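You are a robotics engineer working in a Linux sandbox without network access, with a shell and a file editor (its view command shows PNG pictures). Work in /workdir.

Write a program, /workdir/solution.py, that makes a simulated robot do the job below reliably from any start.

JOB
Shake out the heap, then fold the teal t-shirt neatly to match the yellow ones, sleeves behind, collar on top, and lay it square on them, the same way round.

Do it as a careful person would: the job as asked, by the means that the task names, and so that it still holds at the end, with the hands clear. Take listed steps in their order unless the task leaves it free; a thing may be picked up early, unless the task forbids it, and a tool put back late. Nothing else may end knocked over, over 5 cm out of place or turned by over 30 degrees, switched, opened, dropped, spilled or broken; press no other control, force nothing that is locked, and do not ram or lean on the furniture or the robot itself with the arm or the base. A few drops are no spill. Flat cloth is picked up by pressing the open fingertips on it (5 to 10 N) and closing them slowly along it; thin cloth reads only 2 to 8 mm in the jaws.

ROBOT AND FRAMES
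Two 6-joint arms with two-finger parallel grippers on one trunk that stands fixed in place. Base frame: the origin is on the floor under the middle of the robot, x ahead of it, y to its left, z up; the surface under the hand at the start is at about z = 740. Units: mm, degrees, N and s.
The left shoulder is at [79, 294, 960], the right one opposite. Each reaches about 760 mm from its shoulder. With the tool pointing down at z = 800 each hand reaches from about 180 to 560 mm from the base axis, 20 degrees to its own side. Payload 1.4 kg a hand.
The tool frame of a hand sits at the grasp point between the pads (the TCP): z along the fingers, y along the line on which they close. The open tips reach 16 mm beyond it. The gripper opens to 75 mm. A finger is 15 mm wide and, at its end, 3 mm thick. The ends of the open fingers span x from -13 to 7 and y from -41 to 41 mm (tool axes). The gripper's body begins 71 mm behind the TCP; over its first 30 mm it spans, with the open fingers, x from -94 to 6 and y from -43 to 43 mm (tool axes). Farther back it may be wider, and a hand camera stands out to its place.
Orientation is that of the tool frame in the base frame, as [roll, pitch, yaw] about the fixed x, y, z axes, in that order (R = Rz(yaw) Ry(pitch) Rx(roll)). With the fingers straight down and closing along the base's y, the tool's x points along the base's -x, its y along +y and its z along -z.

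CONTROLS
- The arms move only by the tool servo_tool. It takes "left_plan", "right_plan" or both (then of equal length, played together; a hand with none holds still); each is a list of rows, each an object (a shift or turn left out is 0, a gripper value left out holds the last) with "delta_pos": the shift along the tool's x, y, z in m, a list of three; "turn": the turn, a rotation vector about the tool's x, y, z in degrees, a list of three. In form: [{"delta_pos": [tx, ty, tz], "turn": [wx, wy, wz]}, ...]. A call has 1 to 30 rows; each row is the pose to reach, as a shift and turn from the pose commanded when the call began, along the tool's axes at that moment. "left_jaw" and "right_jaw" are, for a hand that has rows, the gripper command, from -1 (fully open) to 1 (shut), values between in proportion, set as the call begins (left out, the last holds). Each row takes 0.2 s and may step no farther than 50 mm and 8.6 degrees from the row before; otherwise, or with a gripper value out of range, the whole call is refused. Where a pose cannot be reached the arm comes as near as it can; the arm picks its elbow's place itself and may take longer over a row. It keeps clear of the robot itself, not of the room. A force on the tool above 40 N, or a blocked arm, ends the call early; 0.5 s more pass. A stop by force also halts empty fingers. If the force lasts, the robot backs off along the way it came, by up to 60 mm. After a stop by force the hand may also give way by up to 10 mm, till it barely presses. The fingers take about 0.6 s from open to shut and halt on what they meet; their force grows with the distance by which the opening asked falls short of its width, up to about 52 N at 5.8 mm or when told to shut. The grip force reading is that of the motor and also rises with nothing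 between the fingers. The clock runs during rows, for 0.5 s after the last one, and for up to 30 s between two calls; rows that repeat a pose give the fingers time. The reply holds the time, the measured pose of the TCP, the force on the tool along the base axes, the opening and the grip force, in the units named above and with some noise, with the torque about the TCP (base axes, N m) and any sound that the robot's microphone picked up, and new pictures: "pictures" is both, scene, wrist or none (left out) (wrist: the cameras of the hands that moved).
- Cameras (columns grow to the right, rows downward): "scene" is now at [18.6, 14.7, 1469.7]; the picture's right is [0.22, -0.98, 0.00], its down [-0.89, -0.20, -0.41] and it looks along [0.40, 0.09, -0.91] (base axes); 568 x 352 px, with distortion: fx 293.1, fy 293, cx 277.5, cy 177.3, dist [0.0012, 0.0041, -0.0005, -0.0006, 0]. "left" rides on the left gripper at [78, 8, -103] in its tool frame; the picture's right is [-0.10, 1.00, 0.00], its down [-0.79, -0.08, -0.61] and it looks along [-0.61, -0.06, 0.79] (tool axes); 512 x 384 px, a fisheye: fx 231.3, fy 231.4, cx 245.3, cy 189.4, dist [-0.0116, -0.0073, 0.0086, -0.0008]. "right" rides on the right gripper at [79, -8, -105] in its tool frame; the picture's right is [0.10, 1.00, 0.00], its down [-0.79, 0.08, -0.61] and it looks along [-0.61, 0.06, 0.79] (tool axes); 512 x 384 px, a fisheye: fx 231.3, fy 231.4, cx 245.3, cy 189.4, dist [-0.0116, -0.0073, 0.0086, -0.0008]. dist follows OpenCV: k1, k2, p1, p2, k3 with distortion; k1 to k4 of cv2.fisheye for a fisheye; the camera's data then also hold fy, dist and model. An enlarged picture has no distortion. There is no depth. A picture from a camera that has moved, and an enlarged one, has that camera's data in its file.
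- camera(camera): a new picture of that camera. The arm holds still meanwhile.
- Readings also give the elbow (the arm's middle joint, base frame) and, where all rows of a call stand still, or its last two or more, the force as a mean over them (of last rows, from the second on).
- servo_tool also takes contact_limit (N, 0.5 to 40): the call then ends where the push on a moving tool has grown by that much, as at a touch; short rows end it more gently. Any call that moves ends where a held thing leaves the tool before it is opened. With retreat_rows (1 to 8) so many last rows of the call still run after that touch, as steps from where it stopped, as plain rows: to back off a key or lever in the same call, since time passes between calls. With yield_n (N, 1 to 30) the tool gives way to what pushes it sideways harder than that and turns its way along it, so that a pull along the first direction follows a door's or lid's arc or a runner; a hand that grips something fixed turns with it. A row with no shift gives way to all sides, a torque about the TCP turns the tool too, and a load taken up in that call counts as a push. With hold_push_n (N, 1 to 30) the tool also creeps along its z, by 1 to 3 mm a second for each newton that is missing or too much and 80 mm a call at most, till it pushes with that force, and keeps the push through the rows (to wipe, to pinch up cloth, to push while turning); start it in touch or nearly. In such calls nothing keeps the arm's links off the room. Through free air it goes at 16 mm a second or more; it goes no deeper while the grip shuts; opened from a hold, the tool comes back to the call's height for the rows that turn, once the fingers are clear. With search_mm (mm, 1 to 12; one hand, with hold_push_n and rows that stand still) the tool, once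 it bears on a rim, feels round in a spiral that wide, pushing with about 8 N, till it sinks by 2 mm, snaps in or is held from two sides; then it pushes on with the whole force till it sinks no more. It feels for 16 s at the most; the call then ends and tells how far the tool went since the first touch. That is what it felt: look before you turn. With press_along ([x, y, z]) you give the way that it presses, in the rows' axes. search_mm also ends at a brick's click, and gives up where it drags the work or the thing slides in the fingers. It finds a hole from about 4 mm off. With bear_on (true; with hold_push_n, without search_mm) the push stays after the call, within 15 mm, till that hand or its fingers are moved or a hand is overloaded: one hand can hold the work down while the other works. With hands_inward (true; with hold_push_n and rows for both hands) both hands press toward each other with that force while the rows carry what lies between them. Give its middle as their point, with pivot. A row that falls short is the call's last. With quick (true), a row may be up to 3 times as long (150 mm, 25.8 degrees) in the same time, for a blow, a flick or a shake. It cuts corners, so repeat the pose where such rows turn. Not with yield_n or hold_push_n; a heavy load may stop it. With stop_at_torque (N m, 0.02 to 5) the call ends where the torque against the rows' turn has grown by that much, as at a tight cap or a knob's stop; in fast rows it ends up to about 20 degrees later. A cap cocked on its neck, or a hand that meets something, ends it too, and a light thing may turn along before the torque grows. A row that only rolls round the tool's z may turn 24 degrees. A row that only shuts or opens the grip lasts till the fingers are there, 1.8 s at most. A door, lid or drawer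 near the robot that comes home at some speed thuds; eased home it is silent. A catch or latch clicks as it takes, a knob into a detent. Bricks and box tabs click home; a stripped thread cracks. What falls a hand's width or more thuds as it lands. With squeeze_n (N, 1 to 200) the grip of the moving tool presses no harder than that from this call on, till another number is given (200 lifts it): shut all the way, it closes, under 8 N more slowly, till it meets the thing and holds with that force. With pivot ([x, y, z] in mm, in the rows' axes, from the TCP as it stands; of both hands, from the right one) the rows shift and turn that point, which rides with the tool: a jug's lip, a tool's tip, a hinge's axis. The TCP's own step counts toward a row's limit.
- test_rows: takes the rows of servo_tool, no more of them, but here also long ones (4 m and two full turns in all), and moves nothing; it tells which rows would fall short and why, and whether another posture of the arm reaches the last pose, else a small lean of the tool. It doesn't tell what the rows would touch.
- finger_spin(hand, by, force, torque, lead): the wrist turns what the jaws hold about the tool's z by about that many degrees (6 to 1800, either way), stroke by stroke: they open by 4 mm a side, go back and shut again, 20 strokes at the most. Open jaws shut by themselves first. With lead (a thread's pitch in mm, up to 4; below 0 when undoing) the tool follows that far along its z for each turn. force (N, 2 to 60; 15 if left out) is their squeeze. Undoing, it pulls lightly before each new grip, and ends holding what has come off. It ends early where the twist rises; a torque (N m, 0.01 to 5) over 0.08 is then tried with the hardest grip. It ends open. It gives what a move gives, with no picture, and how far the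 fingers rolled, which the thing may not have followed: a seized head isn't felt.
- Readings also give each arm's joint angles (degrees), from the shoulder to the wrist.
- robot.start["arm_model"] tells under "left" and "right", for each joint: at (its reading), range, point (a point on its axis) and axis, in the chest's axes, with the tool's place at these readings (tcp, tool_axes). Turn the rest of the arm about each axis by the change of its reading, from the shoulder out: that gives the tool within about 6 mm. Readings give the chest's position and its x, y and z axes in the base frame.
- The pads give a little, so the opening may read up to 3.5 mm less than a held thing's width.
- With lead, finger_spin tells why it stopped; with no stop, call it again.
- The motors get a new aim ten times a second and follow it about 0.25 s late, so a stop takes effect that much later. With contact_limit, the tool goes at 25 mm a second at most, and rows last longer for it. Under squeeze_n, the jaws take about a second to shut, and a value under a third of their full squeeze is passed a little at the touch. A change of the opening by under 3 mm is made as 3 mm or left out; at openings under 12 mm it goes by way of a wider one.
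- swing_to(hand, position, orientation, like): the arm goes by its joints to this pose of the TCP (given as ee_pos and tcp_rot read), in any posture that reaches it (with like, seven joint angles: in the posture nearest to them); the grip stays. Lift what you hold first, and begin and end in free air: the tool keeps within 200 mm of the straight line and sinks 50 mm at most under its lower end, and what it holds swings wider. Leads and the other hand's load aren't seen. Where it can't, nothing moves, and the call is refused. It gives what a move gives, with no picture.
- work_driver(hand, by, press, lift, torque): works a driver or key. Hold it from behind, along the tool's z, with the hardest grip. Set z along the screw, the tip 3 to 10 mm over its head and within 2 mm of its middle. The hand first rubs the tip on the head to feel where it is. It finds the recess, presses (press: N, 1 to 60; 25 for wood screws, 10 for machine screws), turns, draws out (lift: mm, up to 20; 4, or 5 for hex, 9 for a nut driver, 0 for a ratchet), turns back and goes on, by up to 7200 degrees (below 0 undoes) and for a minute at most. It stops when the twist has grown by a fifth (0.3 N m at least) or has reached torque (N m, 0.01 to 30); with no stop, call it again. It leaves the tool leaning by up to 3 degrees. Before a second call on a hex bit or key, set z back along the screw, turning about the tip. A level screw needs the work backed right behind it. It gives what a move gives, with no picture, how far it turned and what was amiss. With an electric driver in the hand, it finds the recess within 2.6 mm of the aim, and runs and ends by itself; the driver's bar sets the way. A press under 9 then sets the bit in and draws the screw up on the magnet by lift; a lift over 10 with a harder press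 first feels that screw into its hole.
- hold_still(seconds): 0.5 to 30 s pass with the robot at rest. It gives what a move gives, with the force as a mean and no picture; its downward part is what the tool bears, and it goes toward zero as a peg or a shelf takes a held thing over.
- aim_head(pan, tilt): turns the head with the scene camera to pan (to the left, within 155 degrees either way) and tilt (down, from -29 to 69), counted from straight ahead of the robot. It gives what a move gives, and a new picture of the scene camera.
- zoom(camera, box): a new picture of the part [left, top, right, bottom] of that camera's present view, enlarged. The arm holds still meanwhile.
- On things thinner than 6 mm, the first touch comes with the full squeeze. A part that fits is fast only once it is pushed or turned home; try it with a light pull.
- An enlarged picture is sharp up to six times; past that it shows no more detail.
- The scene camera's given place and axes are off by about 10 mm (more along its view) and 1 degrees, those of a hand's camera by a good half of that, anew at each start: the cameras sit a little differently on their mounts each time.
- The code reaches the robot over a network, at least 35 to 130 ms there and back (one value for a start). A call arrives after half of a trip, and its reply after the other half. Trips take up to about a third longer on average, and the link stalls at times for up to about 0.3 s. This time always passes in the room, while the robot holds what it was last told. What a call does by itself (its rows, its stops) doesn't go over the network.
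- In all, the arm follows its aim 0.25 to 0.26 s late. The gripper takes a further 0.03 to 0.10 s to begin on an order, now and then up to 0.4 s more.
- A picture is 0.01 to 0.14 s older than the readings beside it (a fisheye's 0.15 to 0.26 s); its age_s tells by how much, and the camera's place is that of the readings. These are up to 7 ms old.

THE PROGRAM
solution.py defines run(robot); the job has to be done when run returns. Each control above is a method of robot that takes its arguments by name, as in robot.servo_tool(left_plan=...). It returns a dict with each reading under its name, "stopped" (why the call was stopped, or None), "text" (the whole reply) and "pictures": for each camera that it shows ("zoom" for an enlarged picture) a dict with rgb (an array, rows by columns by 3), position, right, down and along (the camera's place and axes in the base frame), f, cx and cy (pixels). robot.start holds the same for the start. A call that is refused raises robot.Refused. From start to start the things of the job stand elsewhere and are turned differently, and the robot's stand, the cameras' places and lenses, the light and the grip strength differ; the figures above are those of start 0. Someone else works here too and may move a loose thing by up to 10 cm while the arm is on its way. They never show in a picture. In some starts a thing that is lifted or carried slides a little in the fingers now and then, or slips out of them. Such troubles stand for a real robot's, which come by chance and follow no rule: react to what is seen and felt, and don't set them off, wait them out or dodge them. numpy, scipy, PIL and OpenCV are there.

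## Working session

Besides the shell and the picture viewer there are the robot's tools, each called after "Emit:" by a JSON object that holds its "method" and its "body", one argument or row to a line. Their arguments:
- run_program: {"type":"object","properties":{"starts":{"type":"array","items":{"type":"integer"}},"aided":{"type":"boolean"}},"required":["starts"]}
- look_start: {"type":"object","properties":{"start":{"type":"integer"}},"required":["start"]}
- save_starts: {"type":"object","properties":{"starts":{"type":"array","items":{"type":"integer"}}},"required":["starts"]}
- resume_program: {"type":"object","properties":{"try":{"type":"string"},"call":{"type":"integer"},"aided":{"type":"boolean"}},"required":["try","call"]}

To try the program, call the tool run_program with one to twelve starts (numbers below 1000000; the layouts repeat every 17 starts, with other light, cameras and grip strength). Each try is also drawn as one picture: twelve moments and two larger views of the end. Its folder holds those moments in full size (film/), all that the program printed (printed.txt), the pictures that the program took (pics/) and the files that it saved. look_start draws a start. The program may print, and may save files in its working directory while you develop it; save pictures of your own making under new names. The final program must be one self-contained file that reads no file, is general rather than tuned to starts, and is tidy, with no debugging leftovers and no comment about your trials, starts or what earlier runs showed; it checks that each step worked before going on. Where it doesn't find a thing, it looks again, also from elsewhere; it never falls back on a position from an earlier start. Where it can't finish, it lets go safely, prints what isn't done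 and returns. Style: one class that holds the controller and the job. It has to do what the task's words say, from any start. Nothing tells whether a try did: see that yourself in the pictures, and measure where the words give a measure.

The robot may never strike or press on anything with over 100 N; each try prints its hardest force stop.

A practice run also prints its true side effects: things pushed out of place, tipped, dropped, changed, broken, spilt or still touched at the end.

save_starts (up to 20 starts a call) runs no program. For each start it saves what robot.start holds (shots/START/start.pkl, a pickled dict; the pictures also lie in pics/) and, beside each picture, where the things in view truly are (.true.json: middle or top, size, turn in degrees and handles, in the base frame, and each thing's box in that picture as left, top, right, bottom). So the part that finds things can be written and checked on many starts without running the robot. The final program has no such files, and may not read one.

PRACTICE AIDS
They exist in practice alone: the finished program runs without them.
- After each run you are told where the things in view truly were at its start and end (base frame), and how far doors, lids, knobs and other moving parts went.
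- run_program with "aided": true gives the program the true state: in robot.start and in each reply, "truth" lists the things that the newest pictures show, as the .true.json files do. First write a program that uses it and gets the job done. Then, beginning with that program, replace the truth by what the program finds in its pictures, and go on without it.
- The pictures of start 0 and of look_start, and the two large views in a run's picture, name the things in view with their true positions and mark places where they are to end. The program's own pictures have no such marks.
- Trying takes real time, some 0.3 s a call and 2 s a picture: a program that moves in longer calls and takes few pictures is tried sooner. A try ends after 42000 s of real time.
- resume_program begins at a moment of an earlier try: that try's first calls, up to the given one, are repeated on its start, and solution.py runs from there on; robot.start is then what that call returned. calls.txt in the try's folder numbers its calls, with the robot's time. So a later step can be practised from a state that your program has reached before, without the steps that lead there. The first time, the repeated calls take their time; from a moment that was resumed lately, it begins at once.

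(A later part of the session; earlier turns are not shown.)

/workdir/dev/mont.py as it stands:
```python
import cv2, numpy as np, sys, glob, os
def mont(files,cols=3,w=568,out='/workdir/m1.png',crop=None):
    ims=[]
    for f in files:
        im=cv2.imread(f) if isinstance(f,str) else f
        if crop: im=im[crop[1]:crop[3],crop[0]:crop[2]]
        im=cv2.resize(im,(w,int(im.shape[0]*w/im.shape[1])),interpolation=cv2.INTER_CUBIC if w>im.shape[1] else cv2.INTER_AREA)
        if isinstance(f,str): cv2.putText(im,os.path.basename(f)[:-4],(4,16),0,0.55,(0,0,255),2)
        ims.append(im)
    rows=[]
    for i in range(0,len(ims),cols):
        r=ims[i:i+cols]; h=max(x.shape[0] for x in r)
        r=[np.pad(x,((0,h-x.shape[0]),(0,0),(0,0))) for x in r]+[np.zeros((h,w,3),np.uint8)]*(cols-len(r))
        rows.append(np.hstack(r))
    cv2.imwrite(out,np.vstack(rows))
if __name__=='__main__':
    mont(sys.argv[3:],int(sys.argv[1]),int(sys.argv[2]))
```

```bash
cd /workdir/f; cat d_cloth.py
```

```text
    # ------------------------------------------------------------------ handling cloth

    def give(self, hand, force):
        """The shift and turn that must be commanded beyond a touch for the soft arm to press down so hard."""
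        model, tip = self.arm_model[hand], self.measured(hand)[0]
        rot, origin, columns = np.eye(3), np.array(self.reply["chest position"], float), []
        changes = np.subtract(self.reply[hand + "_joint angles"], model["at"])
        for change, point, axis in zip(changes, model["point"], model["axis"]):
            if any(axis):
                columns.append(np.r_[np.cross(rot @ axis, tip - origin - rot @ point), rot @ axis])
                turn = Rotation.from_rotvec(np.multiply(axis, change), degrees=True).as_matrix()
                origin, rot = origin + rot @ (point - turn @ point), rot @ turn
        jacobian = np.array(columns).T
        motion = jacobian @ (JOINT_GIVE * jacobian[2] * -force)
        return motion[:3], Rotation.from_rotvec(motion[3:]).as_matrix()

    def take_aim(self, goals, height):
        """From just above their goals, see where the hands truly are; returns the goals as the arms will read them."""
        aims = {}
        for hand, (tip, rot) in goals.items():
            seen = self.locate(hand, height)
            if seen is not None:
                self.errors[hand] = seen[0]
                slope = (seen[1] @ self.measured(hand)[1])[2, 1]
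                turn = np.cross(rot[:, 1], UP) * np.clip(rot[2, 1] - slope, -0.07, 0.07)
                level = Rotation.from_rotvec(turn).as_matrix() @ rot
                if posture(hand, tip, level[None])[0][0] > 1:
                    rot = level
            aims[hand] = tip - self.errors[hand], rot
        return aims

    def pinch(self, aims, opening):
        """Press the open fingertips on the cloth and close them along it; a hand that misses tries again."""
        for attempt in range(3):
            for rise in (10.0, 2.0):
                routes = {hand: [(tip + rise * UP + (self.command[hand][0] - self.measured(hand)[0]) * [1, 1, 0], rot)]
                          for hand, (tip, rot) in aims.items()}
                self.move(routes, step=25, opening=opening)
            for hand, (tip, rot) in aims.items():
                shift, turn = self.give(hand, 9 + 3 * attempt)
                lag = np.clip(self.measured(hand)[0][2] - tip[2] - 2, 0, 20)
                routes[hand] = [(self.command[hand][0] - lag * UP + shift, turn @ rot)]
            self.move(routes, step=10)
            self.holding.update(aims)
            self.jaws(aims, 0)
            self.move({hand: [(tip + 2 * UP, rot)] for hand, (tip, rot) in aims.items()}, step=25)
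            aims = {hand: aim for hand, aim in aims.items() if not self.holds(hand)}
            if not aims:
                return
            opening += 8
            self.move({hand: [(tip + 25 * UP, rot)] for hand, (tip, rot) in aims.items()}, opening=opening)
        raise RuntimeError("the fingers closed on nothing")

    def pick_up(self, poses, opening, height):
        """Follow a plan's approach and pinch the cloth where it ends; returns the rest of the plan."""
        self.lifts += 1
        self.move({hand: route[:3] for hand, route in poses.items()}, opening=opening, rest=2, pictures="both")
        self.head = mounted(self.reply["pictures"]["scene"], self.mounts["scene"])
        if area_of(largest(teal(sample(self.head, at(MAP, height))) & self.bare)) > 2500:
            raise RuntimeError("the t-shirt was moved while the hands were on their way")
        self.pinch(self.take_aim({hand: route[3] for hand, route in poses.items()}, height), opening)
        self.stack = None
        return {hand: route[4:] for hand, route in poses.items()}

    def check_hold(self):
        if not all(self.holds(hand) for hand in self.holding):
            raise RuntimeError("the cloth slipped out of the fingers")

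    def carry(self, poses):
        self.move({hand: [(tip - self.errors[hand], rot) for tip, rot in route] for hand, route in poses.items()}, 30)
        self.check_hold()

    def shake(self, stroke):
        held, drops = {hand: self.command[hand] for hand in self.holding}, (stroke, 0) * 3 + (0,)
        self.play({hand: [(tip - drop * UP, rot) for drop in drops] for hand, (tip, rot) in held.items()}, quick=True)
        self.check_hold()

    def put_down(self, poses):
        """Lead the cloth along a plan, let go of it and follow the plan's retreat."""
        self.carry({hand: route[:-3] for hand, route in poses.items()})
        self.jaws(poses, 35)
        self.holding.clear()
        self.let_go_at = np.mean([self.command[hand][0][:2] for hand in poses], axis=0)
        self.move({hand: [(route[-3][0] - self.errors[hand], route[-3][1]), *route[-2:]] for hand, route in poses.items()})
        self.park()

    @staticmethod
    def lay_path(end, course, top):
        """The places and heights through which a grip lays cloth of about this length out behind itself."""
        shares = ((1, 1.03), (0.9, 0.88), (0.62, 0.62), (0.35, 0.37), (0.12, 0.14))
        return [(end - back * top * unit(course), up * top) for back, up in shares] + [(end, 9.0)]

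    # ------------------------------------------------------------------ shaking out

    def misplaced(self, points):
        """How far points of the cloth would lie off the table, under the base plate or on the pile."""
        depth, side = np.moveaxis(points @ self.table_axes, -1, 0)
        on_pile = (PILE_HALF + 15 - np.abs(to_own(self.pile, points))).min(-1)
        off = [self.table_near + 20 - depth, depth - self.table_far + 20, self.table_right + 35 - side]
        return np.max([*off, 195 - points[..., 0], points[..., 1] - self.home[1] - 150, on_pile], axis=0).clip(0)

    def choose_lay(self, offsets, drape, straight):
        """Where hanging cloth is best laid out: the place where the grips' middle ends, and the course to it.

        drape is the cloth's outline as it hangs (across, down), and offsets are the grips' places across.
        """
        top = drape[:, 1].max() + 12
        ends = MAP[80:390:12, 140:640:16].reshape(-1, 2)
        options = []
        for course in straight + np.arange(-50, 51, 10.0):
            points = ends[:, None] + (drape[:, ::-1] * [-1, 1]) @ axes_of(course).T
            cost = 6 * self.misplaced(points).mean(1) + 0.1 * length_of(points.mean(1) - [410, 20])
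            for hand, offset in offsets.items():
                for height in (0, top):
                    tips = ends + axes_of(course) @ [-height, offset]
                    reach = np.interp(height, [250, 420, 540], [640, 570, 440])
                    beyond = [length_of(tips - SHOULDER[hand][:2]) - reach, 215 - tips[:, 0],
                              tips @ self.table_axes[:, 0] - self.table_far + 45]
                    cost += 3 * np.max(beyond, axis=0).clip(0) + (height == 0) * self.misplaced(tips)
            options.append((cost.min() + ((course - straight) / 10) ** 2, ends[cost.argmin()], course))
        return min(options, key=lambda option: option[0])[1:]

    def spread(self, drape, sense=1):
        """Lay the hanging cloth out on the free part of the table.

        One hand goes to its other side; two go away from the robot (sense 1) or toward it (-1).
        """
        tips = {hand: self.command[hand][0] + self.errors[hand] for hand in sorted(self.holding)}
        middle, first, both = np.mean(list(tips.values()), axis=0), min(tips), len(tips) > 1
        half, straight = length_of(tips[first] - middle), 90 * (1 - sense if both else -SIDE[first])
        end, course = self.choose_lay({hand: sense * SIDE[hand] * half for hand in tips}, drape * [sense, 1], straight)
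        turn = (course - straight) * both
        path = [(place, turn, height) for place, height in self.lay_path(end, course, drape[:, 1].max() + 12)]
        path.insert(0, ((middle[:2] + path[0][0]) / 2, turn / 2, path[0][2]))
        tracks = {hand: self.retreat(hand, self.loose_track(path, SIDE[hand] * half)) for hand in tips}
        self.put_down(self.plan(tracks)[0])

    @staticmethod
    def loose_track(path, offset):
        """A grip's track, so far to the left of a path of (middle, turn, height), with its orientation left free."""
        return [way(at(middle + offset * unit(turn + 90), height), turn + 90, tilt_play=35, roll_play=35)
                for middle, turn, height in path]

    def plan_lift(self, grips, drape, span=0.0):
        """Plan to pinch the cloth at these places and to let it hang in front of the robot, the grips so far apart."""
        first, top = np.mean(list(grips.values()), axis=0), drape[:, 1].max() + 12
        across = grips["left"] - grips["right"] if span else np.zeros(2)
        turn = wrap(heading(across) - 90) if span else 0
        hanging = np.array([400.0, 90.0 * np.mean([SIDE[hand] for hand in grips])])
        path = [(first + (hanging - first) * s, turn * (1 - s), height)
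                for s, height in ((0, 90), (0.2, 0.5 * top), (0.6, 0.8 * top), (1, top))]
        tracks = {}
        for hand, grip in grips.items():
            level = PILE_HEIGHT * (np.abs(to_own(self.pile, grip)) < PILE_HALF + 10).all()
            tracks[hand] = self.approach(hand, [way(at(grip, level), turn + 90, 40 if span else None, roll_play=1),
                                                *self.loose_track(path[:2], SIDE[hand] * length_of(across) / 2),
                                                *self.loose_track(path[2:], SIDE[hand] * span / 2)])
        return self.plan(tracks)

    def lift_and_shake(self, poses):
        self.carry(self.pick_up(poses, 32, 2.0))
        self.shake(80)

    def let_go(self):
        """Open the jaws and take the hands aside; cloth that is held in the air is first laid out by one hand."""
        aloft = [hand for hand in sorted(self.holding) if self.holds(hand) and self.command[hand][0][2] > TABLE + 70]
        others, self.holding = [hand for hand in HANDS if hand not in aloft[:1]], set(aloft[:1])
        self.jaws(others, 45)
        self.park(hands=others)
        if aloft:
            self.spread(CONE)

    def print_faces_robot(self):
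        """Whether the head sees the print on the t-shirt that hangs between the hands."""
        left, right = (self.command[hand][0] for hand in HANDS)
        self.face((left + right)[:2] * 0.75)
        sheet = np.linspace(left, right, 150) - np.arange(0, left[2] - TABLE, 2.0)[:, None, None] * UP
        rgb = sample(self.enlarge(sheet.reshape(-1, 3)), sheet)
        cloth = ndimage.binary_closing(teal(rgb), iterations=14)
        return largest(yellow(rgb) & cloth).sum() > 100

    def ends_of(self, cells):
        """Places to pinch just inside the two ends of the cloth; first the one that was not last let go of."""
        points = MAP[cells & (MAP[..., 0] > 195)]
        hull = cv2.convexHull(points.astype(np.float32))[:, 0]
        spans = length_of(hull[:, None] - hull)
        tips = hull[list(np.unravel_index(spans.argmax(), spans.shape))]
        ends = [points[length_of(points - tip) < 36].mean(0) for tip in tips]
        return ends if self.let_go_at is None else sorted(ends, key=lambda end: -length_of(end - self.let_go_at))

    def draw_out(self, ends):
        """Hang the cloth from one end and lay it out at length; a corner of the shirt then trails at the other."""
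        options = []
        for index, end in enumerate(ends):
            for hand in HANDS:
                poses, cost = self.plan_lift({hand: end}, CONE)
                options.append((cost + 60 * index * (self.let_go_at is not None) + 40 * (hand == "right"), poses))
        self.lift_and_shake(min(options, key=lambda option: option[0])[1])
        self.spread(CONE)

    def stretch_out(self, ends):
        """Hang the cloth taut from both ends, which leaves it with a single fold."""
        grips = dict(zip(HANDS, sorted(ends, key=lambda end: -end[1])))
        span = min(length_of(ends[0] - ends[1]) + 80, 490)
        drape = along_outline(np.array([[-span / 2 - 20, 0], [span / 2 + 20, 0], [140, 320], [-140, 320]]), 80)
        self.lift_and_shake(self.plan_lift(grips, drape, span)[0])
        self.spread(drape, -1)

    def corner_gap(self, pose, grip):
        """How far the cloth's visible outline is from the pattern's near a point of the pattern."""
        outline = along_outline(PATTERN, 10)
        near = to_base(pose, outline[length_of(outline - grip) < 65])
        gaps = np.minimum(np.abs(read_map(self.rim_distance, near)), 35)
        return (gaps * (1 - read_map(self.hidden.astype(float), near))).mean()

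    def open_out(self, pose, face_up):
        """Hang the shirt from its shoulders or its hem and lay it face up, collar ahead; False if neither lies free.

        If it hangs the wrong way round for that, one hand lays it out, which swaps its sides for the next lift.
        """
        inner, options = MAP[(self.rim_distance < -16) & (MAP[..., 0] > 205)], []
        for corner, sense in ((SHOULDER_GRIP, 1), (HEM_GRIP, -1)):
            pair = corner * [[1, 1], [1, -1]]
            places = [inner[length_of(inner - place).argmin()] for place in to_base(pose, pair)]
            gap = max(*(self.corner_gap(pose, point) for point in pair), *length_of(places - to_base(pose, pair)) / 1.5)
            drape = (along_outline(PATTERN, 60) - corner * [1, 0])[:, ::-1] * [1, -sense]
            for swapped, (left, right) in enumerate((places, places[::-1])):
                if gap < (22 if face_up else 16) and left[1] > right[1] - 60:
                    poses, cost = self.plan_lift({"left": left, "right": right}, drape, length_of(left - right) + 10)
                    if cost < 200:
                        options.append((cost + 8 * gap + 200 * swapped * face_up, poses, drape, sense))
        if options:
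            _, poses, drape, sense = min(options, key=lambda option: option[0])
            self.lift_and_shake(poses)
            if self.print_faces_robot() == (sense == 1):
                self.spread(drape, sense)
            else:
                self.let_go()
        return bool(options)

    def lies_open(self, pose):
        limits = ((HEM_GRIP, 14), (WAIST_GRIP - [50, 0], 9))
        return all(self.corner_gap(pose, grip * [1, side]) < limit for grip, limit in limits for side in (1, -1))

    def shake_out(self):
        """Shake the shirt out till it lies open and face up within reach; returns the plan for halving it."""
        openings, stretched = 0, False
        while self.lifts < MOST_LIFTS:
            rgb, cells, rim = self.see_cloth()
            share = area_of(cells) / AREA
            if share > (0.46 if stretched else 0.66):
                found = self.find_print(rgb, cells)
                pose = self.fit_shirt(rim, *(found or [self.match_outline()]))[0]
                if found and share > 0.82 and self.lies_open(pose):
                    poses, cost = self.plan_halving(pose)
                    if cost < 160:
                        return poses
                if openings < 4 and self.open_out(pose, bool(found)):
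                    openings, stretched = openings + 1, False
                    continue
            ends = self.ends_of(cells)
            openings, stretched = 0, not stretched and length_of(ends[0] - ends[1]) > 350
            (self.stretch_out if stretched else self.draw_out)(ends)
            self.return_pile()
        raise RuntimeError("the t-shirt would not lie open")
```

```bash
cd /workdir/f; cat e_pile.py g_job.py
```

```text
    # ------------------------------------------------------------------ the pile

    @staticmethod
    def fit_pile(rgb, cells, hidden):
        """The middle of the top yellow shirt and the heading of its collar, and the share of its outline that fits."""
        rim, seen = rim_of(cells, hidden), MAP[cells][::40]
        arcs = [96, 0] - np.arange(48, 78, 2.0)[:, None, None] * unit(np.linspace(-55, 55, 23))

        def misfit(pose, scale):
            beyond = np.maximum(outside(PILE, to_own(pose, seen)) - 10, 0)
            return np.r_[np.arctan(outside(PILE, to_own(pose, rim)) / scale), beyond / 20]

        def collar(pose):
            shade = np.median(read_map(np.log(rgb[..., 0] + 5.0), arcs @ axes_of(pose[2]).T + pose[:2]), axis=1)
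            return ((shade[:-6] + shade[6:]) / 2 - shade[3:-3]).max()

        fits = []
        for angle in range(-180, 180, 45):
            pose = np.r_[seen.mean(0) + 10 * unit(angle), angle]
            for scale in (15.0, 4.0):
                fit = least_squares(misfit, pose, args=(scale,), max_nfev=15)
                pose = fit.x
            fits.append((fit.cost / (len(rim) + 1) - 3 * collar(pose), pose[0], pose[1], wrap(pose[2])))
        pose = np.array(min(fits)[1:])
        return pose, (np.abs(outside(PILE, to_own(pose, rim))) < 6).sum() * 3 * CELL / 700

    def see_pile(self, spot):
        """Find the bare pile, which is expected near a spot."""
        for _ in range(2):
            spot = MAP[self.search("yellow pile", self.pile_cells, PILE_HEIGHT - 4, spot)].mean(0)
            self.park(spot)
            self.face(spot)
            rgb, hidden = self.top_view(spot - 190, spot + 190, PILE_HEIGHT - 4)
            cells = self.pile_cells(rgb)
            pile, share = self.fit_pile(rgb, cells, hidden | teal(rgb)) if cells.any() else (None, 0)
            if share > 0.4:
                self.pile = pile
                return
        raise RuntimeError("the yellow pile was not seen clearly")

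    def see_stack(self, expected):
        """Find the pile by the outline of the t-shirt that lies on it."""
        self.park(expected[:2])
        rim = self.see_cloth(STACK_HEIGHT, expected[:2])[2]

        def misfit(pile, scale):
            gaps = outside(self.stack, to_own(pile, rim))
            return np.r_[np.arctan(gaps / scale), np.maximum(gaps - 10, 0) / 15, (pile - expected) / [25, 25, 10]]

        self.pile = expected
        for scale in (20.0, 5.0):
            self.pile = least_squares(misfit, self.pile, args=(scale,)).x

    def slide_pile(self, goal):
        """Slide the bare pile with the left hand's open fingertips pressed lightly on its middle."""
        change = np.r_[goal[:2] - self.pile[:2], wrap(goal[2] - self.pile[2])]
        change[:2] += 22 * unit(heading(change)) + [9, 0]  # the soft arm trails its command
        stages = np.linspace(self.pile, self.pile + change, 2 + int(length_of(change[:2]) / 70))
        track = [way(at(pile[:2] - 5 * unit(pile[2]), PILE_HEIGHT + 1), pile[2], None, 0, 15, 1) for pile in stages]
        poses = self.plan_visit({"left": track})[0]["left"]
        self.move({"left": poses[:3]}, opening=75, pictures="scene")
        self.head = mounted(self.reply["pictures"]["scene"], self.mounts["scene"])
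        seen = MAP[self.pile_cells(sample(self.head, at(MAP, PILE_HEIGHT - 15)))]
        if area_of(outside(PILE, to_own(self.pile, seen)) > 35) > 1500:
            raise RuntimeError("the pile was moved while the hand was on its way")
        self.move({"left": poses[3:4]}, step=12)
        shift, turn = self.give("left", 7)
        shift -= np.clip(self.measured("left")[0][2] - poses[3][0][2], 0, 10) * UP
        pressed = [(tip + shift, turn @ rot) for tip, rot in poses[3:-3]]
        self.move({"left": pressed[:1]}, step=6)
        self.move({"left": pressed[1:]}, step=22)
        tip = self.measured("left")[0]
        self.move({"left": [(tip + 5 * UP, poses[-4][1]), (tip + 60 * UP, poses[-3][1])]})
        self.park(goal[:2])
        self.see_pile(goal[:2])

    @staticmethod
    def pushed(pile, course, length, turn):
        """Where the pile gets to when it is pushed so far on that course in its own axes, turning evenly."""
        shift = unit(pile[..., 2] + course + turn / 2) * np.asarray(length)[..., None]
        return pile + np.stack(np.broadcast_arrays(shift[..., 0], shift[..., 1], turn), -1)

    def pushes_toward(self, pile, goal, side):
        """Pushes from one side, one for each bend: their courses, lengths and turns, and what they leave undone."""
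        pile, bends = pile[..., None, :], np.linspace(-0.18, 0.18, 13)
        way_home = goal[:2] - pile[..., :2]
        wished = wrap(heading(way_home) - pile[..., 2] - side - bends * length_of(way_home) / 2)
        slant = np.clip(wished, -MOST_SLANT, MOST_SLANT)
        length = np.maximum(length_of(way_home) * np.cos(np.radians(wished - slant)), 15)
        miss = self.pushed(pile, side + slant, length, bends * length) - goal
        left = np.hypot(length_of(miss[..., :2]), 1.2 * wrap(miss[..., 2]))
        return side + slant, length, bends * length, left + 150 * bends**2 + (slant / 8 + 10 * bends) ** 2

    def best_pushes(self, pile, goal):
        """For each side, the push that leaves the least undone, perhaps after one more from the right side."""
        pushes = []
        for side, effort in ((90, 0), (0, 18), (180, 25), (270, 18)):
            courses, lengths, turns, left = self.pushes_toward(pile, goal, side)
            best = left.argmin()
            pushes.append((left[best] + effort, side, courses[best], lengths[best], turns[best]))
            if side % 180 == 0:
                lengths = np.arange(20, 200, 10.0)
                left = self.pushes_toward(self.pushed(pile, side, lengths, 0), goal, 90)[3].min(1) + 0.03 * lengths
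                pushes.append((left.min() + effort + 5, side, side, lengths[left.argmin()], 0))
        return sorted(pushes)

    def plan_push(self, side, course, length, turn):
        """Plan a push with both fingertips of the left hand low on the pile's side, or a short one with shut jaws."""
        depth = PILE_HALF[side // 90 % 2] + 10
        offset = np.clip(-depth * np.tan(np.radians(course - side)) - 8000 * np.radians(turn) / length, -50, 50)
        plans = []
        for facing, tilt, roll, opening in ((180, -15, 0, 75), (0, 45, 0, 75), (-90, 0, 40, 0))[:2 + (length < 135)]:
            track, shares = [], np.linspace(0, 1, 2 + int(length / 40))[1:]
            for share, back, height in [(0, 28, 14), (0, 8, 14), *((share, 0, 13) for share in shares), (1, 30, 22)]:
                pile = self.pushed(self.pile, course, share * (length + (8 if opening else 16)), share * turn)
                tip, yaw = at(pile[:2] + axes_of(pile[2] + side) @ [-depth - back, offset], height), pile[2] + side + facing
                track.append(way(tip, yaw, 3, tilt, 8, 4, 360) if opening else way(tip, yaw, 15, tilt, 20, 6, roll=roll))
            poses, cost = self.plan_visit({"left": track})
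            plans.append((cost + 10 * (not opening), poses["left"], opening))
        return min(plans, key=lambda plan: plan[0])

    def push_pile(self, goal):
        """Push the pile toward the goal by its side, below the t-shirt that lies on it."""
        options = []
        for left, side, *push in self.best_pushes(self.pile, goal):
            if not options or left < min(option[0] for option in options):
                cost, poses, opening = self.plan_push(side, *push)
                options.append((left + max(cost - 60, 0) / 2, poses, opening, self.pushed(self.pile, *push)))
        _, poses, opening, end = min(options, key=lambda option: option[0])
        self.move({"left": poses[:3]}, opening=opening)
        lower = 0.0
        for tip, rot in poses[3:-4]:
            self.move({"left": [(tip - lower * UP, rot)]}, step=16)
            lower = np.clip(lower + 0.6 * (self.measured("left")[0][2] - tip[2]), -12, 20)
        self.move({"left": poses[-4:-2]})
        self.see_stack(end)

    def pile_at(self, goal, distance, angle):
        return length_of(self.pile[:2] - goal[:2]) < distance and abs(wrap(self.pile[2] - goal[2])) < angle

    def fetch_pile(self, shirt):
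        """Slide the pile next to the halved shirt, where both hands reach it and one push can take it back."""
        def cost(stage):
            turning = max(abs(wrap(stage[2] - self.home[2])) - 0.18 * length_of(stage[:2] - self.home[:2]), 0)
            awkward = 0.1 * abs(stage[0] - 440) + 0.4 * abs(stage[2] - 17)
            return self.best_pushes(stage, self.home)[0][0] + 0.5 * turning + awkward

        stages = [np.array([x, shirt[1] + 392, angle]) for x in (415, 440, 465) for angle in (9, 17, 25)]
        untouched = self.pile is self.home
        self.see_pile(self.pile[:2])
        if untouched:
            self.home = self.pile
        stage = min(stages, key=cost)
        for _ in range(3):
            if not self.pile_at(stage, 28, 14):
                self.slide_pile(stage)
        self.park()

    def return_pile(self):
        for _ in range(5):
            if self.pile_at(self.home, 25, 17):
                break
            if self.stack is None:
                self.see_pile(self.pile[:2])
                self.slide_pile(self.home)
            else:
                self.push_pile(self.home)
        self.park()

    # ------------------------------------------------------------------ folding

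    def plan_halving(self, pose):
        """Plan to lift the open shirt along its waist and to lay it down with the lower half underneath."""
        edge = (self.table_right + 120 - 375 * self.table_axes[0, 1]) / self.table_axes[1, 1]
        goal = np.array([375, max(-130, edge - 90), 55, 0, 0])
        first, end = to_base(pose, WAIST_GRIP * [1, 0]), to_base(goal, WAIST_GRIP * [1, 0])
        lay, turn = self.lay_path(end, goal[2] + 180, 250), wrap(pose[2] - goal[2])
        path = [(first, turn, height) for height in (70, 170, 280)]
        path += [(first + (lay[0][0] - first) * s, turn * (1 - s), 260) for s in (1 / 3, 2 / 3)]
        path += [(place, 0, height) for place, height in lay]
        tracks = {}
        for hand in HANDS:
            tracks[hand] = [way(at(to_base(pose, WAIST_GRIP * [1, SIDE[hand]]), 0), pose[2] + 90, 6, roll_play=1)]
            for place, turn, height in path:
                across = goal[2] + turn + 90
                tip = at(place + SIDE[hand] * (WAIST_GRIP[1] + 3) * unit(across), height)
                tracks[hand].append(way(tip, across, 12, roll_play=40 if height > 20 else 12))
        return self.plan_visit(tracks)

    def halve(self, poses):
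        poses = self.pick_up(poses, 30, 2.0)
        self.carry({hand: route[:3] for hand, route in poses.items()})
        self.shake(40)
        self.put_down({hand: route[3:] for hand, route in poses.items()})

    def see_halved(self):
        """The shirt's pose and its crease, if it lies halved with its chest on top; else None."""
        rgb, cells, rim = self.see_cloth(4.0)
        found = self.find_print(rgb, cells)
        if found is None or not 0.43 < area_of(cells) / AREA < 0.62:
            return None
        pose, gaps, crease = self.fit_shirt(rim, *found, halved=True)
        return (pose, crease) if np.abs(crease - MIDDLE[0]).max() < 18 and gaps.max() < 40 else None

    def lay_on_pile(self, pose, crease):
        """Lift the halved shirt along its left crease and lay it to and fro on the pile, so both sides end underneath."""
        ends = {"right": crease[1] + 20, "left": FAR_GRIP}
        middle = np.mean(list(ends.values()))
        first, pile = to_base(pose, (middle, SIDE_CREASE)), self.pile
        lay = []
        for across, height, share in TO_AND_FRO:
            corner = pile[:2] + axes_of(pile[2]) @ [middle - crease.mean() + NEAR_EDGE + LEAD * share, -PILE_HALF[1]]
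            place = corner + (across + PILE_HALF[1]) * unit(pile[2] + 90 + TWIST * share)
            lay.append((place, pile[2] + TWIST * share + LAST_TWIST * (1 - share), PILE_HEIGHT + height))
        start, turn = lay[0][0], wrap(lay[0][1] - pose[2])
        path = [(first, pose[2], height) for height in (70, 180, 320)]
        path += [(first + (start - first) * s, pose[2] + turn * s, 380) for s in (1 / 3, 2 / 3)]
        tracks = {}
        for hand, tilt in (("right", 18), ("left", -12)):
            tracks[hand] = [way(at(to_base(pose, (ends[hand], SIDE_CREASE)), 1), pose[2], 8, tilt, 5, 1)]
            for place, angle, height in path + lay:
                tip = at(place + (ends[hand] - middle + STRETCH * SIDE[hand]) * unit(angle), height)
                tracks[hand].append(way(tip, angle, 12, tilt + 7, 12, 40 if height > PILE_HEIGHT + 30 else 20))
        poses, cost = self.plan_visit(tracks)
        if cost > 250:
            raise RuntimeError("the hands cannot both reach the pile")
        self.put_down(self.pick_up(poses, 60, 4.0))

    def faults(self):
        """What is amiss with the t-shirt on the pile."""
        rgb, cells, rim = self.see_cloth(STACK_HEIGHT, self.pile[:2])
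        outline = to_own(self.pile, rim)
        low, high = np.percentile(outline, [10, 90], axis=0)
        faults = []
        if max(np.abs(low + PILE_HALF).max(), np.abs(high - PILE_HALF).max()) > 28:
            faults.append("its edges do not meet the pile's")
        if max((low - outline.min(0)).max(), (outline.max(0) - high).max()) > 28:
            faults.append("a part of it sticks out")
        if area_of(yellow(rgb) & ndimage.binary_erosion(cells, iterations=3)) < 900:
            faults.append("its chest does not lie open on top")
        if (np.abs(outline) < PILE_HALF + 45).all():
            self.stack = outline[::2]
        return faults

    # ------------------------------------------------------------------ the job

    def get_ready(self):
        self.jaws(HANDS, 75)
        for hand in HANDS:
            self.calibrate_hand(hand)
        self.park()
        self.calibrate_head()
        self.find_table()
        self.see_pile(np.array([400.0, 400.0]))
        self.home = self.pile
        self.park()

    def fold_and_lay(self):
        """One go at the job, from however the t-shirt lies; returns what is amiss with the result."""
        halved = self.see_halved()
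        if halved is None:
            self.halve(self.shake_out())
            halved = self.see_halved()
        if halved is not None:
            self.fetch_pile(halved[0])
            halved = self.see_halved()
        if halved is None:
            raise RuntimeError("the t-shirt does not lie evenly halved")
        self.lay_on_pile(*halved)
        return self.faults()

    def job(self):
        faults = ["it is not folded"]
        for goes_left in range(MOST_GOES, -2, -1):
            try:
                if self.home is None:
                    self.get_ready()
                else:
                    self.let_go()
                if faults and goes_left > 0 and self.lifts < MOST_LIFTS:
                    faults = ["it is not folded"]
                    faults = self.fold_and_lay()
                self.return_pile()
                if not faults or goes_left <= 1 or self.lifts > MOST_LIFTS - 8:
                    break
                print("Folding the t-shirt anew:", "; ".join(faults))
            except (RuntimeError, self.robot.Refused) as trouble:
                print("Trouble:", trouble)
        if self.home is not None and not self.pile_at(self.home, 40, 25):
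            faults.append("the pile is not back in its place")
        print("Not done with the t-shirt: " + "; ".join(faults) if faults else "The t-shirt lies folded on the pile.")


def run(robot):
    ShirtFolder(robot).job()
```

```bash
cd /workdir/f; cat tail.py x20.py; cat jo.py; cat o6.py; cat off.py; cat ed.py
```

```text
# ======================================================================= development only
import time, traceback
T0 = time.time()
np.set_printoptions(suppress=True, precision=1, linewidth=200, legacy='1.25')


def note(*a):
    with open('log.txt', 'a') as f:
        print(*a, file=f)


def ang(R):
    a = Rotation.from_matrix(R @ np.diag([-1, 1, -1.])).as_euler('ZYX', degrees=True)
    return '%d/%d/%d' % (round(a[0]), round(-a[1]), round(a[2]))


class Dev(ShirtFolder):
    count, tag, shaking = 0, 'look', True

    def save(self, tag, im):
        self.count += 1
        cv2.imwrite('top%02d_%s.jpg' % (self.count, tag), im)

    def log(self, tag, hands=()):
        o = '%s t=%.1f real=%.0f' % (tag, self.reply['time'], time.time() - T0)
        for h in hands:
            p, R = self.measured(h)
            o += ' | %s p=%s d=%s F=%s w=%.1f' % (h[0], np.round(p).astype(int), np.round(p - self.command[h][0]).astype(int),
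                np.round(self.reply[h + '_ft_force']).astype(int), self.reply[h + '_width'])
        note(o)

    def things(self, word):
        return [t for t in self.reply.get('truth', []) if word in t['name']]

    def snap(self, tag, rgb, pose=None, marks=()):
        im = np.ascontiguousarray(rgb[..., ::-1])
        px = lambda p: np.round(((np.asarray(p) - MAP[0, 0]) / CELL)[..., ::-1] * 8).astype(np.int32)
        if pose is not None:
            cv2.polylines(im, [px(to_base(pose, PATTERN))], True, (0, 0, 255), 1, cv2.LINE_AA, 3)
        for m in marks:
            cv2.circle(im, tuple(int(v) for v in px(m[:2])), 40, (0, 255, 255), 2, cv2.LINE_AA, 3)
        self.save(tag, np.ascontiguousarray(im[::-1, ::-1][50:450, 170:770]))

    def peek(self, tag):
        self.save(tag, self.robot.camera(camera='scene')['pictures']['scene']['rgb'][..., ::-1])

    def play(self, paths, opening=None, **options):
        try:
            super().play(paths, opening, **options)
        finally:
            if self.reply['stopped'] or 'out of reach' in self.reply['text']:
                note('SHORT', self.reply['stopped'], [l for l in self.reply['text'].splitlines() if 'reach' in l])
                self.log('   at', paths)

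    def plan(self, tracks):
        poses, cost = super().plan(tracks)
        if len(next(iter(tracks.values()))) > 4:
            note('  plan', round(cost), ' | '.join(h[0] + ' ' + ' '.join(ang(r) for p, r in poses[h][3:]) for h in poses))
        return poses, cost

    def see_cloth(self, height=2.0, spot=AHEAD):
        rgb, cells, rim = super().see_cloth(height, spot)
        self.seen, self.fitted = rgb, None
        self.looks = getattr(self, 'looks', 0) + 1
        cv2.imwrite('raw%02d_%d.png' % (self.looks, height), rgb[..., ::-1])
        note('SEE', self.looks, 'share %.2f' % (area_of(cells) / AREA), 't=%.0f real=%.0f' % (self.reply['time'], time.time() - T0),
             [(t['lies_open'], t['top_z'], np.int32(t['own_corners'])[:, :2].tolist()) for t in self.things('teal')])
        return rgb, cells, rim

    def fit_shirt(self, rim, pose, marks=None, halved=False):
        out = ShirtFolder.fit_shirt(rim, pose, marks, halved)
        self.fitted = out[0]
        note('  FIT', out[0], 'print' if marks else 'outline', 'gaps', np.abs(out[1]).mean().round(1), out[1].max().round(), out[2],
             [round(self.corner_gap(out[0], g * [1, s])) for g in (HEM_GRIP, WAIST_GRIP - [50, 0], SHOULDER_GRIP) for s in (1, -1)])
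        return out

    def locate(self, hand, height):
        seen = super().locate(hand, height)
        note('  aim', hand[0], None if seen is None else seen[0])
        return seen

    def pick_up(self, poses, opening, height):
        tag = traceback.extract_stack()[-2].name
        tag = traceback.extract_stack()[-3].name if tag == 'lift_and_shake' else tag
        note('OP', tag, {h: p[3][0] for h, p in poses.items()}, {h: ang(p[3][1]) for h, p in poses.items()})
        self.snap(tag, self.seen, self.fitted, [p[3][0] for p in poses.values()])
        out = super().pick_up(poses, opening, height)
        self.log('  held', poses)
        return out

    def carry(self, poses):
        super().carry(poses)
        self.log('  carried', poses)

    def shake(self, stroke):
        if stroke > 60 or self.shaking:
            super().shake(stroke)

    def choose_lay(self, *a):
        out = super().choose_lay(*a)
        note('  lay', out)
        return out

    def print_faces_robot(self):
        out = super().print_faces_robot()
        note('  PRINT faces robot', out)
        self.save('hang%d' % out, self.head['rgb'][..., ::-1])
        return out

    def see_pile(self, spot):
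        super().see_pile(spot)
        note('PILE', self.pile, [(t['centre'][:2], t['yaw'] + 90) for t in self.things('yellow')])

    def slide_pile(self, goal):
        note('SLIDE to', goal)
        super().slide_pile(goal)

    def plan_push(self, *push):
        out = super().plan_push(*push)
        note('  push', np.round(push), 'cost', round(out[0]), 'opening', out[2], ang(out[1][5][1]))
        return out

    def see_stack(self, expected):
        super().see_stack(expected)
        note('STACK', self.pile, 'expected', expected, 'home', self.home, [(t['centre'][:2], t['yaw'] + 90) for t in self.things('yellow')])
        self.from_head('home')

    def pile_picture(self, view, height):
        a, b = np.meshgrid(np.arange(165, -165, -0.8), np.arange(150, -150, -0.8), indexing='ij')
        return np.ascontiguousarray(sample(view, at(np.dstack([a, b]) @ axes_of(self.pile[2]).T + self.pile[:2], height))[..., ::-1])

    def from_head(self, tag):
        pile = self.pile
        im = self.pile_picture(self.enlarge(at(pile[:2] + 220 * unit(np.arange(0, 360, 30)), 55)), 55)
        cv2.rectangle(im, (int(55.5 / .8), int(50.5 / .8)), (int(244.5 / .8), int(279.5 / .8)), (0, 0, 255), 1)
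        self.save(tag, im)
        slabs = sorted(self.things('yellow'), key=lambda t: -t['centre'][2])
        if slabs:
            pile = np.r_[slabs[0]['centre'][:2], slabs[0]['yaw'] + 90]
        rel = lambda p: np.r_[to_own(pile, p[:2]), p[2] - 782].round().astype(int)
        for t in self.things('teal'):
            note(tag.upper(), 'centre', rel(t['centre']), 'top', t['top_z'] - 782, 'neck', rel(t['neck']), 'corners', *[rel(c)[:2] for c in t['own_corners']], 'open', t['lies_open'])

    def faults(self):
        out = super().faults()
        if self.stack is not None:
            note('JUDGE', out, 'edges', np.percentile(self.stack, [10, 90], axis=0).T.round().tolist(), 'extremes', np.percentile(self.stack, [0, 100], axis=0).T.round().tolist(), 'pile', self.pile)
        else:
            note('JUDGE', out)
        self.from_head('laid')
        return out if REDO else []

    def let_go(self):
        note('LETGO')
        self.peek('trouble')
        super().let_go()

    def crumple(self, uv, spot, drift=(0, 0)):
        """Make a heap of the flat shirt."""
        rgb, cells, rim = self.see_cloth()
        pose = self.fit_shirt(rim, *self.find_print(rgb, cells))[0]
        grip = to_base(pose, uv)
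        hand = 'left' if grip[1] > -50 else 'right'
        spot = np.array(spot, float)
        path = [(grip, 0, 100), ((grip + spot) / 2, 0, 300), (spot, 0, 400), (spot + drift, 0, 250), (spot - drift, 0, 150), (spot, 0, 70)]
        track = [way(at(grip, 0), 90, roll_play=1), *self.loose_track(path, 0)]
        self.put_down(self.pick_up(self.plan_visit({hand: track})[0], 32, 2.0))
        self.let_go_at = None
        self.lifts = 0


REDO = False


class Exp(Dev):
    def tracks(self, pose, crease, pinch=(18, -12), carry=(25, -5), play=(12, 12), twist=17, lead=-17, stretch=2.5, du=20, far=400, zig=TO_AND_FRO, top=380, **rest):
        ends = {"right": crease[1] + du, "left": far}
        middle = np.mean(list(ends.values()))
        first, pile = to_base(pose, (middle, SIDE_CREASE)), self.pile
        lay = []
        for across, height, share in zig:
            corner = pile[:2] + axes_of(pile[2]) @ [middle - crease.mean() + NEAR_EDGE + lead * share, -PILE_HALF[1]]
            place = corner + (across + PILE_HALF[1]) * unit(pile[2] + 90 + twist * share)
            lay.append((place, pile[2] + twist * share + LAST_TWIST * (1 - share), PILE_HEIGHT + height))
        start, turn = lay[0][0], wrap(lay[0][1] - pose[2])
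        path = [(first, pose[2], height) for height in (70, 180, 320)]
        path += [(first + (start - first) * s, pose[2] + turn * s, top) for s in (1 / 3, 2 / 3)]
        tracks = {}
        for hand, tilt, tilt2, pl in zip(("right", "left"), pinch, carry, play):
            tracks[hand] = [way(at(to_base(pose, (ends[hand], SIDE_CREASE)), 1), pose[2], 8, tilt, 3, 1)]
            for place, angle, height in path + lay:
                tip = at(place + (ends[hand] - middle + stretch * SIDE[hand]) * unit(angle), height)
                tracks[hand].append(way(tip, angle, 12, tilt2, pl, 40 if height > PILE_HEIGHT + 30 else 20))
        return self.plan_visit(tracks)

    def shot(self, tag):
        self.reply = self.robot.servo_tool(right_plan=[{}], left_plan=[{}], pictures='both')
        P = self.reply['pictures']
        self.head = mounted(P['scene'], self.mounts['scene'])
        pile = self.pile
        im = self.pile_picture(self.enlarge(at(pile[:2] + 220 * unit(np.arange(0, 360, 30)), 55)), 55)
        ims = [cv2.resize(im, (349, 384))] + [P[h]['rgb'][..., ::-1] for h in ('right', 'left')]
        self.save(tag, np.hstack(ims))
        slabs = sorted(self.things('yellow'), key=lambda t: -t['centre'][2])
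        if slabs:
            pile = np.r_[slabs[0]['centre'][:2], slabs[0]['yaw'] + 90]
        rel = lambda p: np.r_[to_own(pile, p[:2]), p[2] - 782].round().astype(int)
        for t in self.things('teal'):
            note('SHOT', tag, 'r', rel(self.measured('right')[0]), 'l', rel(self.measured('left')[0]), 'centre', rel(t['centre']), 'neck', rel(t['neck']), 'corners', *[rel(c) for c in t['own_corners']],
                 'w %.1f %.1f' % (self.reply['right_width'], self.reply['left_width']), 'real %.0f' % (time.time() - T0))

    def lay_on_pile(self, pose, crease):
        part = lambda poses, a, b: {h: r[a:b] for h, r in poses.items()}
        self.face(self.pile[:2])
        plans = [self.tracks(pose, crease, **k)[0] for k in self.variants]
        self.pick_up(plans[0], 60, 4.0)
        self.carry(part(plans[0], 4, 9))
        for i, (k, poses) in enumerate(zip(self.variants, plans)):
            note('CYCLE', i, k)
            if i:
                self.carry({h: [r[15], r[11]] for h, r in poses.items()})
            self.carry(part(poses, 9, 10))
            self.shot('c%dhang' % i)
            self.carry(part(poses, 10, 13))
            self.shot('c%dzig' % i)
            self.carry(part(poses, 13, 18))
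            self.shot('c%dend' % i)
        self.put_down(part(poses, 17, None))

    def return_pile(self):
        if self.full:
            super().return_pile()


def run(robot):
    global MOST_LIFTS, MOST_GOES
    c = Exp(robot)
    sid = start_id(robot)
    A = dict()
    B = dict(pinch=(35, -12), carry=(28, -5), play=(8, 12))
    C = dict(pinch=(40, -20), carry=(25, 0), play=(8, 12))
    base = {0: A, 8: A, 13: B, 4: B, 10: B, 3: B, 6: C, 9: C, 14: C}.get(sid, B)
    c.variants = [base, base | dict(lead=-4), base | dict(lead=-10, stretch=8)]
    c.full = sid in (13, 3, 16, 33, 50)
    MOST_LIFTS, MOST_GOES = 3, 2
    if sid % 17 == 16:
        MOST_LIFTS, c.variants = 7, [B]
    note('VARIANT', c.variants)
    c.job()
exec(open('off.py').read())
import json,sys
sys.path.insert(0,'/workdir/dev')
from mont import mont
def pic(f):
    d=json.load(open(f[:-4]+'.json')); d['rgb']=cv2.imread(f)[...,::-1].copy()
    for k in ('position','right','down','along'): d[k]=np.array(d[k])
    return d
def jac(hand,tip,rot):
    tcp,x,z,base=tip-rot@TIP,rot[:,0],rot[:,2],SHOULDER[hand]
    wrist=tcp-44*x-166.3*z
    out=(wrist-base)*[1,1,0]; out/=length_of(out); n=np.cross(UP,out)
    link=lambda a: out*np.sin(a)+UP*np.cos(a)
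    pitch=np.arctan2(z@out,z[2]); fourth=wrist-WRIST_LINK*link(pitch); sh=base+20*out
    ahead,h=(fourth-sh)@out,fourth[2]-base[2]; span,fore=np.hypot(ahead,h),np.hypot(FOREARM,ELBOW_SET)
    bend=np.arccos(np.clip((span**2-UPPER_ARM**2-fore**2)/(2*UPPER_ARM*fore),-1,1))
    q2=np.arctan2(ahead,h)-np.arctan2(fore*np.sin(bend),UPPER_ARM+fore*np.cos(bend))
    J=[(base,UP),(sh,n),(sh+UPPER_ARM*link(q2),n),(fourth,n),(wrist,link(pitch+np.pi/2)),(wrist,z)]
    return np.array([np.r_[np.radians(np.cross(a,tip-p)),a] for p,a in J]).T
def setup(run,s):
    st=pickle.load(open(f'/workdir/shots/{s}/start.pkl','rb'))
    c=fake(s%17); c.D=f'/workdir/runs/{run:03d}_start{s}/'; c.rel={}
    c.reply=dict(st)
    for h in HANDS:
        tip,rot=c.measured(h); v=mounted(st['pictures'][h],np.zeros(6))
        c.rel[h]=(v['axes'].T@(tip-v['eye']),v['axes'].T@rot)
    return c
def goto(c,h,f):
    p=pic(f); v=mounted(p,np.zeros(6)); tip=v['eye']+v['axes']@c.rel[h][0]; rot=Rotation.from_matrix(v['axes']@c.rel[h][1]).as_matrix()
    c.reply=c.reply|{'pictures':{h:p},h+'_ee_pos':tip-rot@TIP,h+'_tcp_rot':Rotation.from_matrix(rot).as_euler('xyz',degrees=True)}
    c.robot.camera=lambda camera:c.reply
    return tip,rot
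def usemap(c,f):
    rgb=cv2.imread(c.D+f)[...,::-1].copy()
    cells=ndimage.binary_dilation(ndimage.binary_fill_holes(largest(teal(rgb))),np.ones((3,3)))
    c.rim_distance=CELL*(ndimage.distance_transform_edt(~cells)-ndimage.distance_transform_edt(cells))
exec(open('jo.py').read())
ims=[]
for s in (0,8,13,4,10,3,6,9,14):
    c=setup(20,s)
    for h in ('right','left'):
        fs=sorted(glob.glob(c.D+f'pics/*_{h}.png'))
        goto(c,h,fs[1]); c.calibrate_hand(h)
        usemap(c,'raw02_2.png'); tip,rot=goto(c,h,fs[2]); seen=c.locate(h,2.0)
        e=np.r_[seen[0],Rotation.from_matrix(seen[1]).as_rotvec(degrees=True)]
        J=jac(h,tip,rot); W=1/np.array([3,3,3,.7,.7,.7]); P=np.array([.7,.7,.7,2,2,2])
        q=np.linalg.lstsq(np.vstack([J*W[:,None],np.diag(1/P)]),np.r_[e*W,np.zeros(6)],rcond=None)[0]
        usemap(c,'raw04_4.png'); tip2,rot2=goto(c,h,fs[3]); seen=c.locate(h,4.0)
        e2=None if seen is None else np.r_[seen[0],Rotation.from_matrix(seen[1]).as_rotvec(degrees=True)]
        tip3,rot3=goto(c,h,fs[6])
        print(s,h[0],ang(rot),e,'q',q,'\n      lay pred',jac(h,tip2,rot2)@q,'seen',e2,'end pred',(jac(h,tip3,rot3)@q)[:3],'read z',round(tip3[2]-782))
import pickle,glob
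exec(open('/workdir/solution.py').read())
note=lambda *a:print(*a)
ROOMS={0:(5.5,708,-266),1:(6,690,-216),2:(-14,686,-202),3:(-13,664,-192),5:(-4,680,-184),7:(4,720,-176),9:(-6,732,-298),10:(-12.5,698,-184),12:(14.5,722,-288),13:(10,686,-278),15:(-4.5,722,-244),16:(-11.5,696,-246)}
HOMES={0:(441,492,33),1:(306,492,18),2:(455,437,-13),3:(530,452,2),4:(389,464,8),5:(433,500,-20),6:(439,417,-8),7:(379,601,6),8:(420,485,15),9:(499,355,-22),10:(529,467,-30),11:(408,465,-15),12:(307,538,46),13:(245,500,20),14:(429,460,35),15:(525,418,1),16:(566,278,9)}
def fake(s=0,cls=None):
    class Rb: start=pickle.load(open(f'/workdir/shots/0/start.pkl','rb'))
    c=(cls or ShirtFolder)(Rb())
    c.command={h:(c.resting_place(h),orient(0,15)) for h in HANDS}
    angle,far,right=ROOMS.get(s,(0,700,-200))
    c.table_axes=axes_of(angle); c.table_far=far; c.table_near=far-520; c.table_right=right
    c.pile=c.home=np.array(HOMES[s],float)
    return c
def sub(fn, a, b):
    s=open(fn).read(); assert s.count(a)==1,(fn,a,s.count(a)); open(fn,'w').write(s.replace(a,b))
```

```bash
cd /workdir; ls; ls dev; cat dev/show.py; ls runs 2>/dev/null | tail -5; ls -d */ ; ls tries 2>/dev/null | tail -30
```

```text
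__pycache__
dev
f
f_run019
m1.png
m2.png
pics
runs
shots
solution.py
start0
a1.py
a2.py
build.sh
cal1.py
cal2.py
calib_true.pkl
col.py
cyc.py
e1.py
e2.py
e3.py
flat_mean.png
kin.py
lib0.py
lib1.py
mk.sh
mont.py
nl.py
o1.py
o2.py
o3.py
o4.py
o5.py
o6.py
o7.py
o8.py
o9.py
off.py
p_ctl.py
p_geom.py
p_hand.py
p_op.py
p_pile.py
p_plan.py
p_see.py
p_see2.py
p_shape.py
p_vis.py
s1.py
show.py
solution_run018.py
t.py
v1.py
v2.py
v3.py
v4.py
v5.py
v6.py
v7.py
v8.py
v9.py
vis.py
x_b1.py
x_b2.py
x_base.py
x_dbg.py
x_e4.py
x_e5.py
x_e6.py
x_e7.py
x_ids.py
x_j1.py
x_j2.py
x_k1.py
x_k2.py
x_k3.py
x_run.py
x_top.py
import sys,glob,cv2,numpy as np
sys.path.insert(0,'/workdir/dev')
from mont import mont
# usage: show.py run starts(comma) pattern cols width
run,starts,pat,cols,w=sys.argv[1:6]
ims=[]
for s in starts.split(','):
    fs=sorted(set(sum([glob.glob(f'/workdir/runs/{int(run):03d}_start{s}/top{p}.jpg') for p in pat.split(',')],[])))
    for f in fs:
        im=cv2.imread(f)
        if im.shape[1]>800:
            col=im.max((0,2))>0; row=im.max((1,2))>0
            ys=np.nonzero(row)[0]; xs=np.nonzero(col)[0]
            cx=(xs[0]+xs[-1])//2; x0=int(np.clip(cx-240,0,im.shape[1]-480))
            im=im[40:460,x0:x0+480]
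        im=cv2.resize(im,(int(w),int(w)*im.shape[0]//im.shape[1]),interpolation=cv2.INTER_AREA if im.shape[1]>int(w) else cv2.INTER_CUBIC)
        cv2.putText(im,s+' '+f.split('/')[-1][3:-4],(4,16),0,0.55,(0,0,255),2); ims.append(im)
mont(ims,int(cols),int(w))
020_start4
020_start50
020_start6
020_start8
020_start9
__pycache__/
dev/
f/
f_run019/
pics/
runs/
shots/
start0/
```

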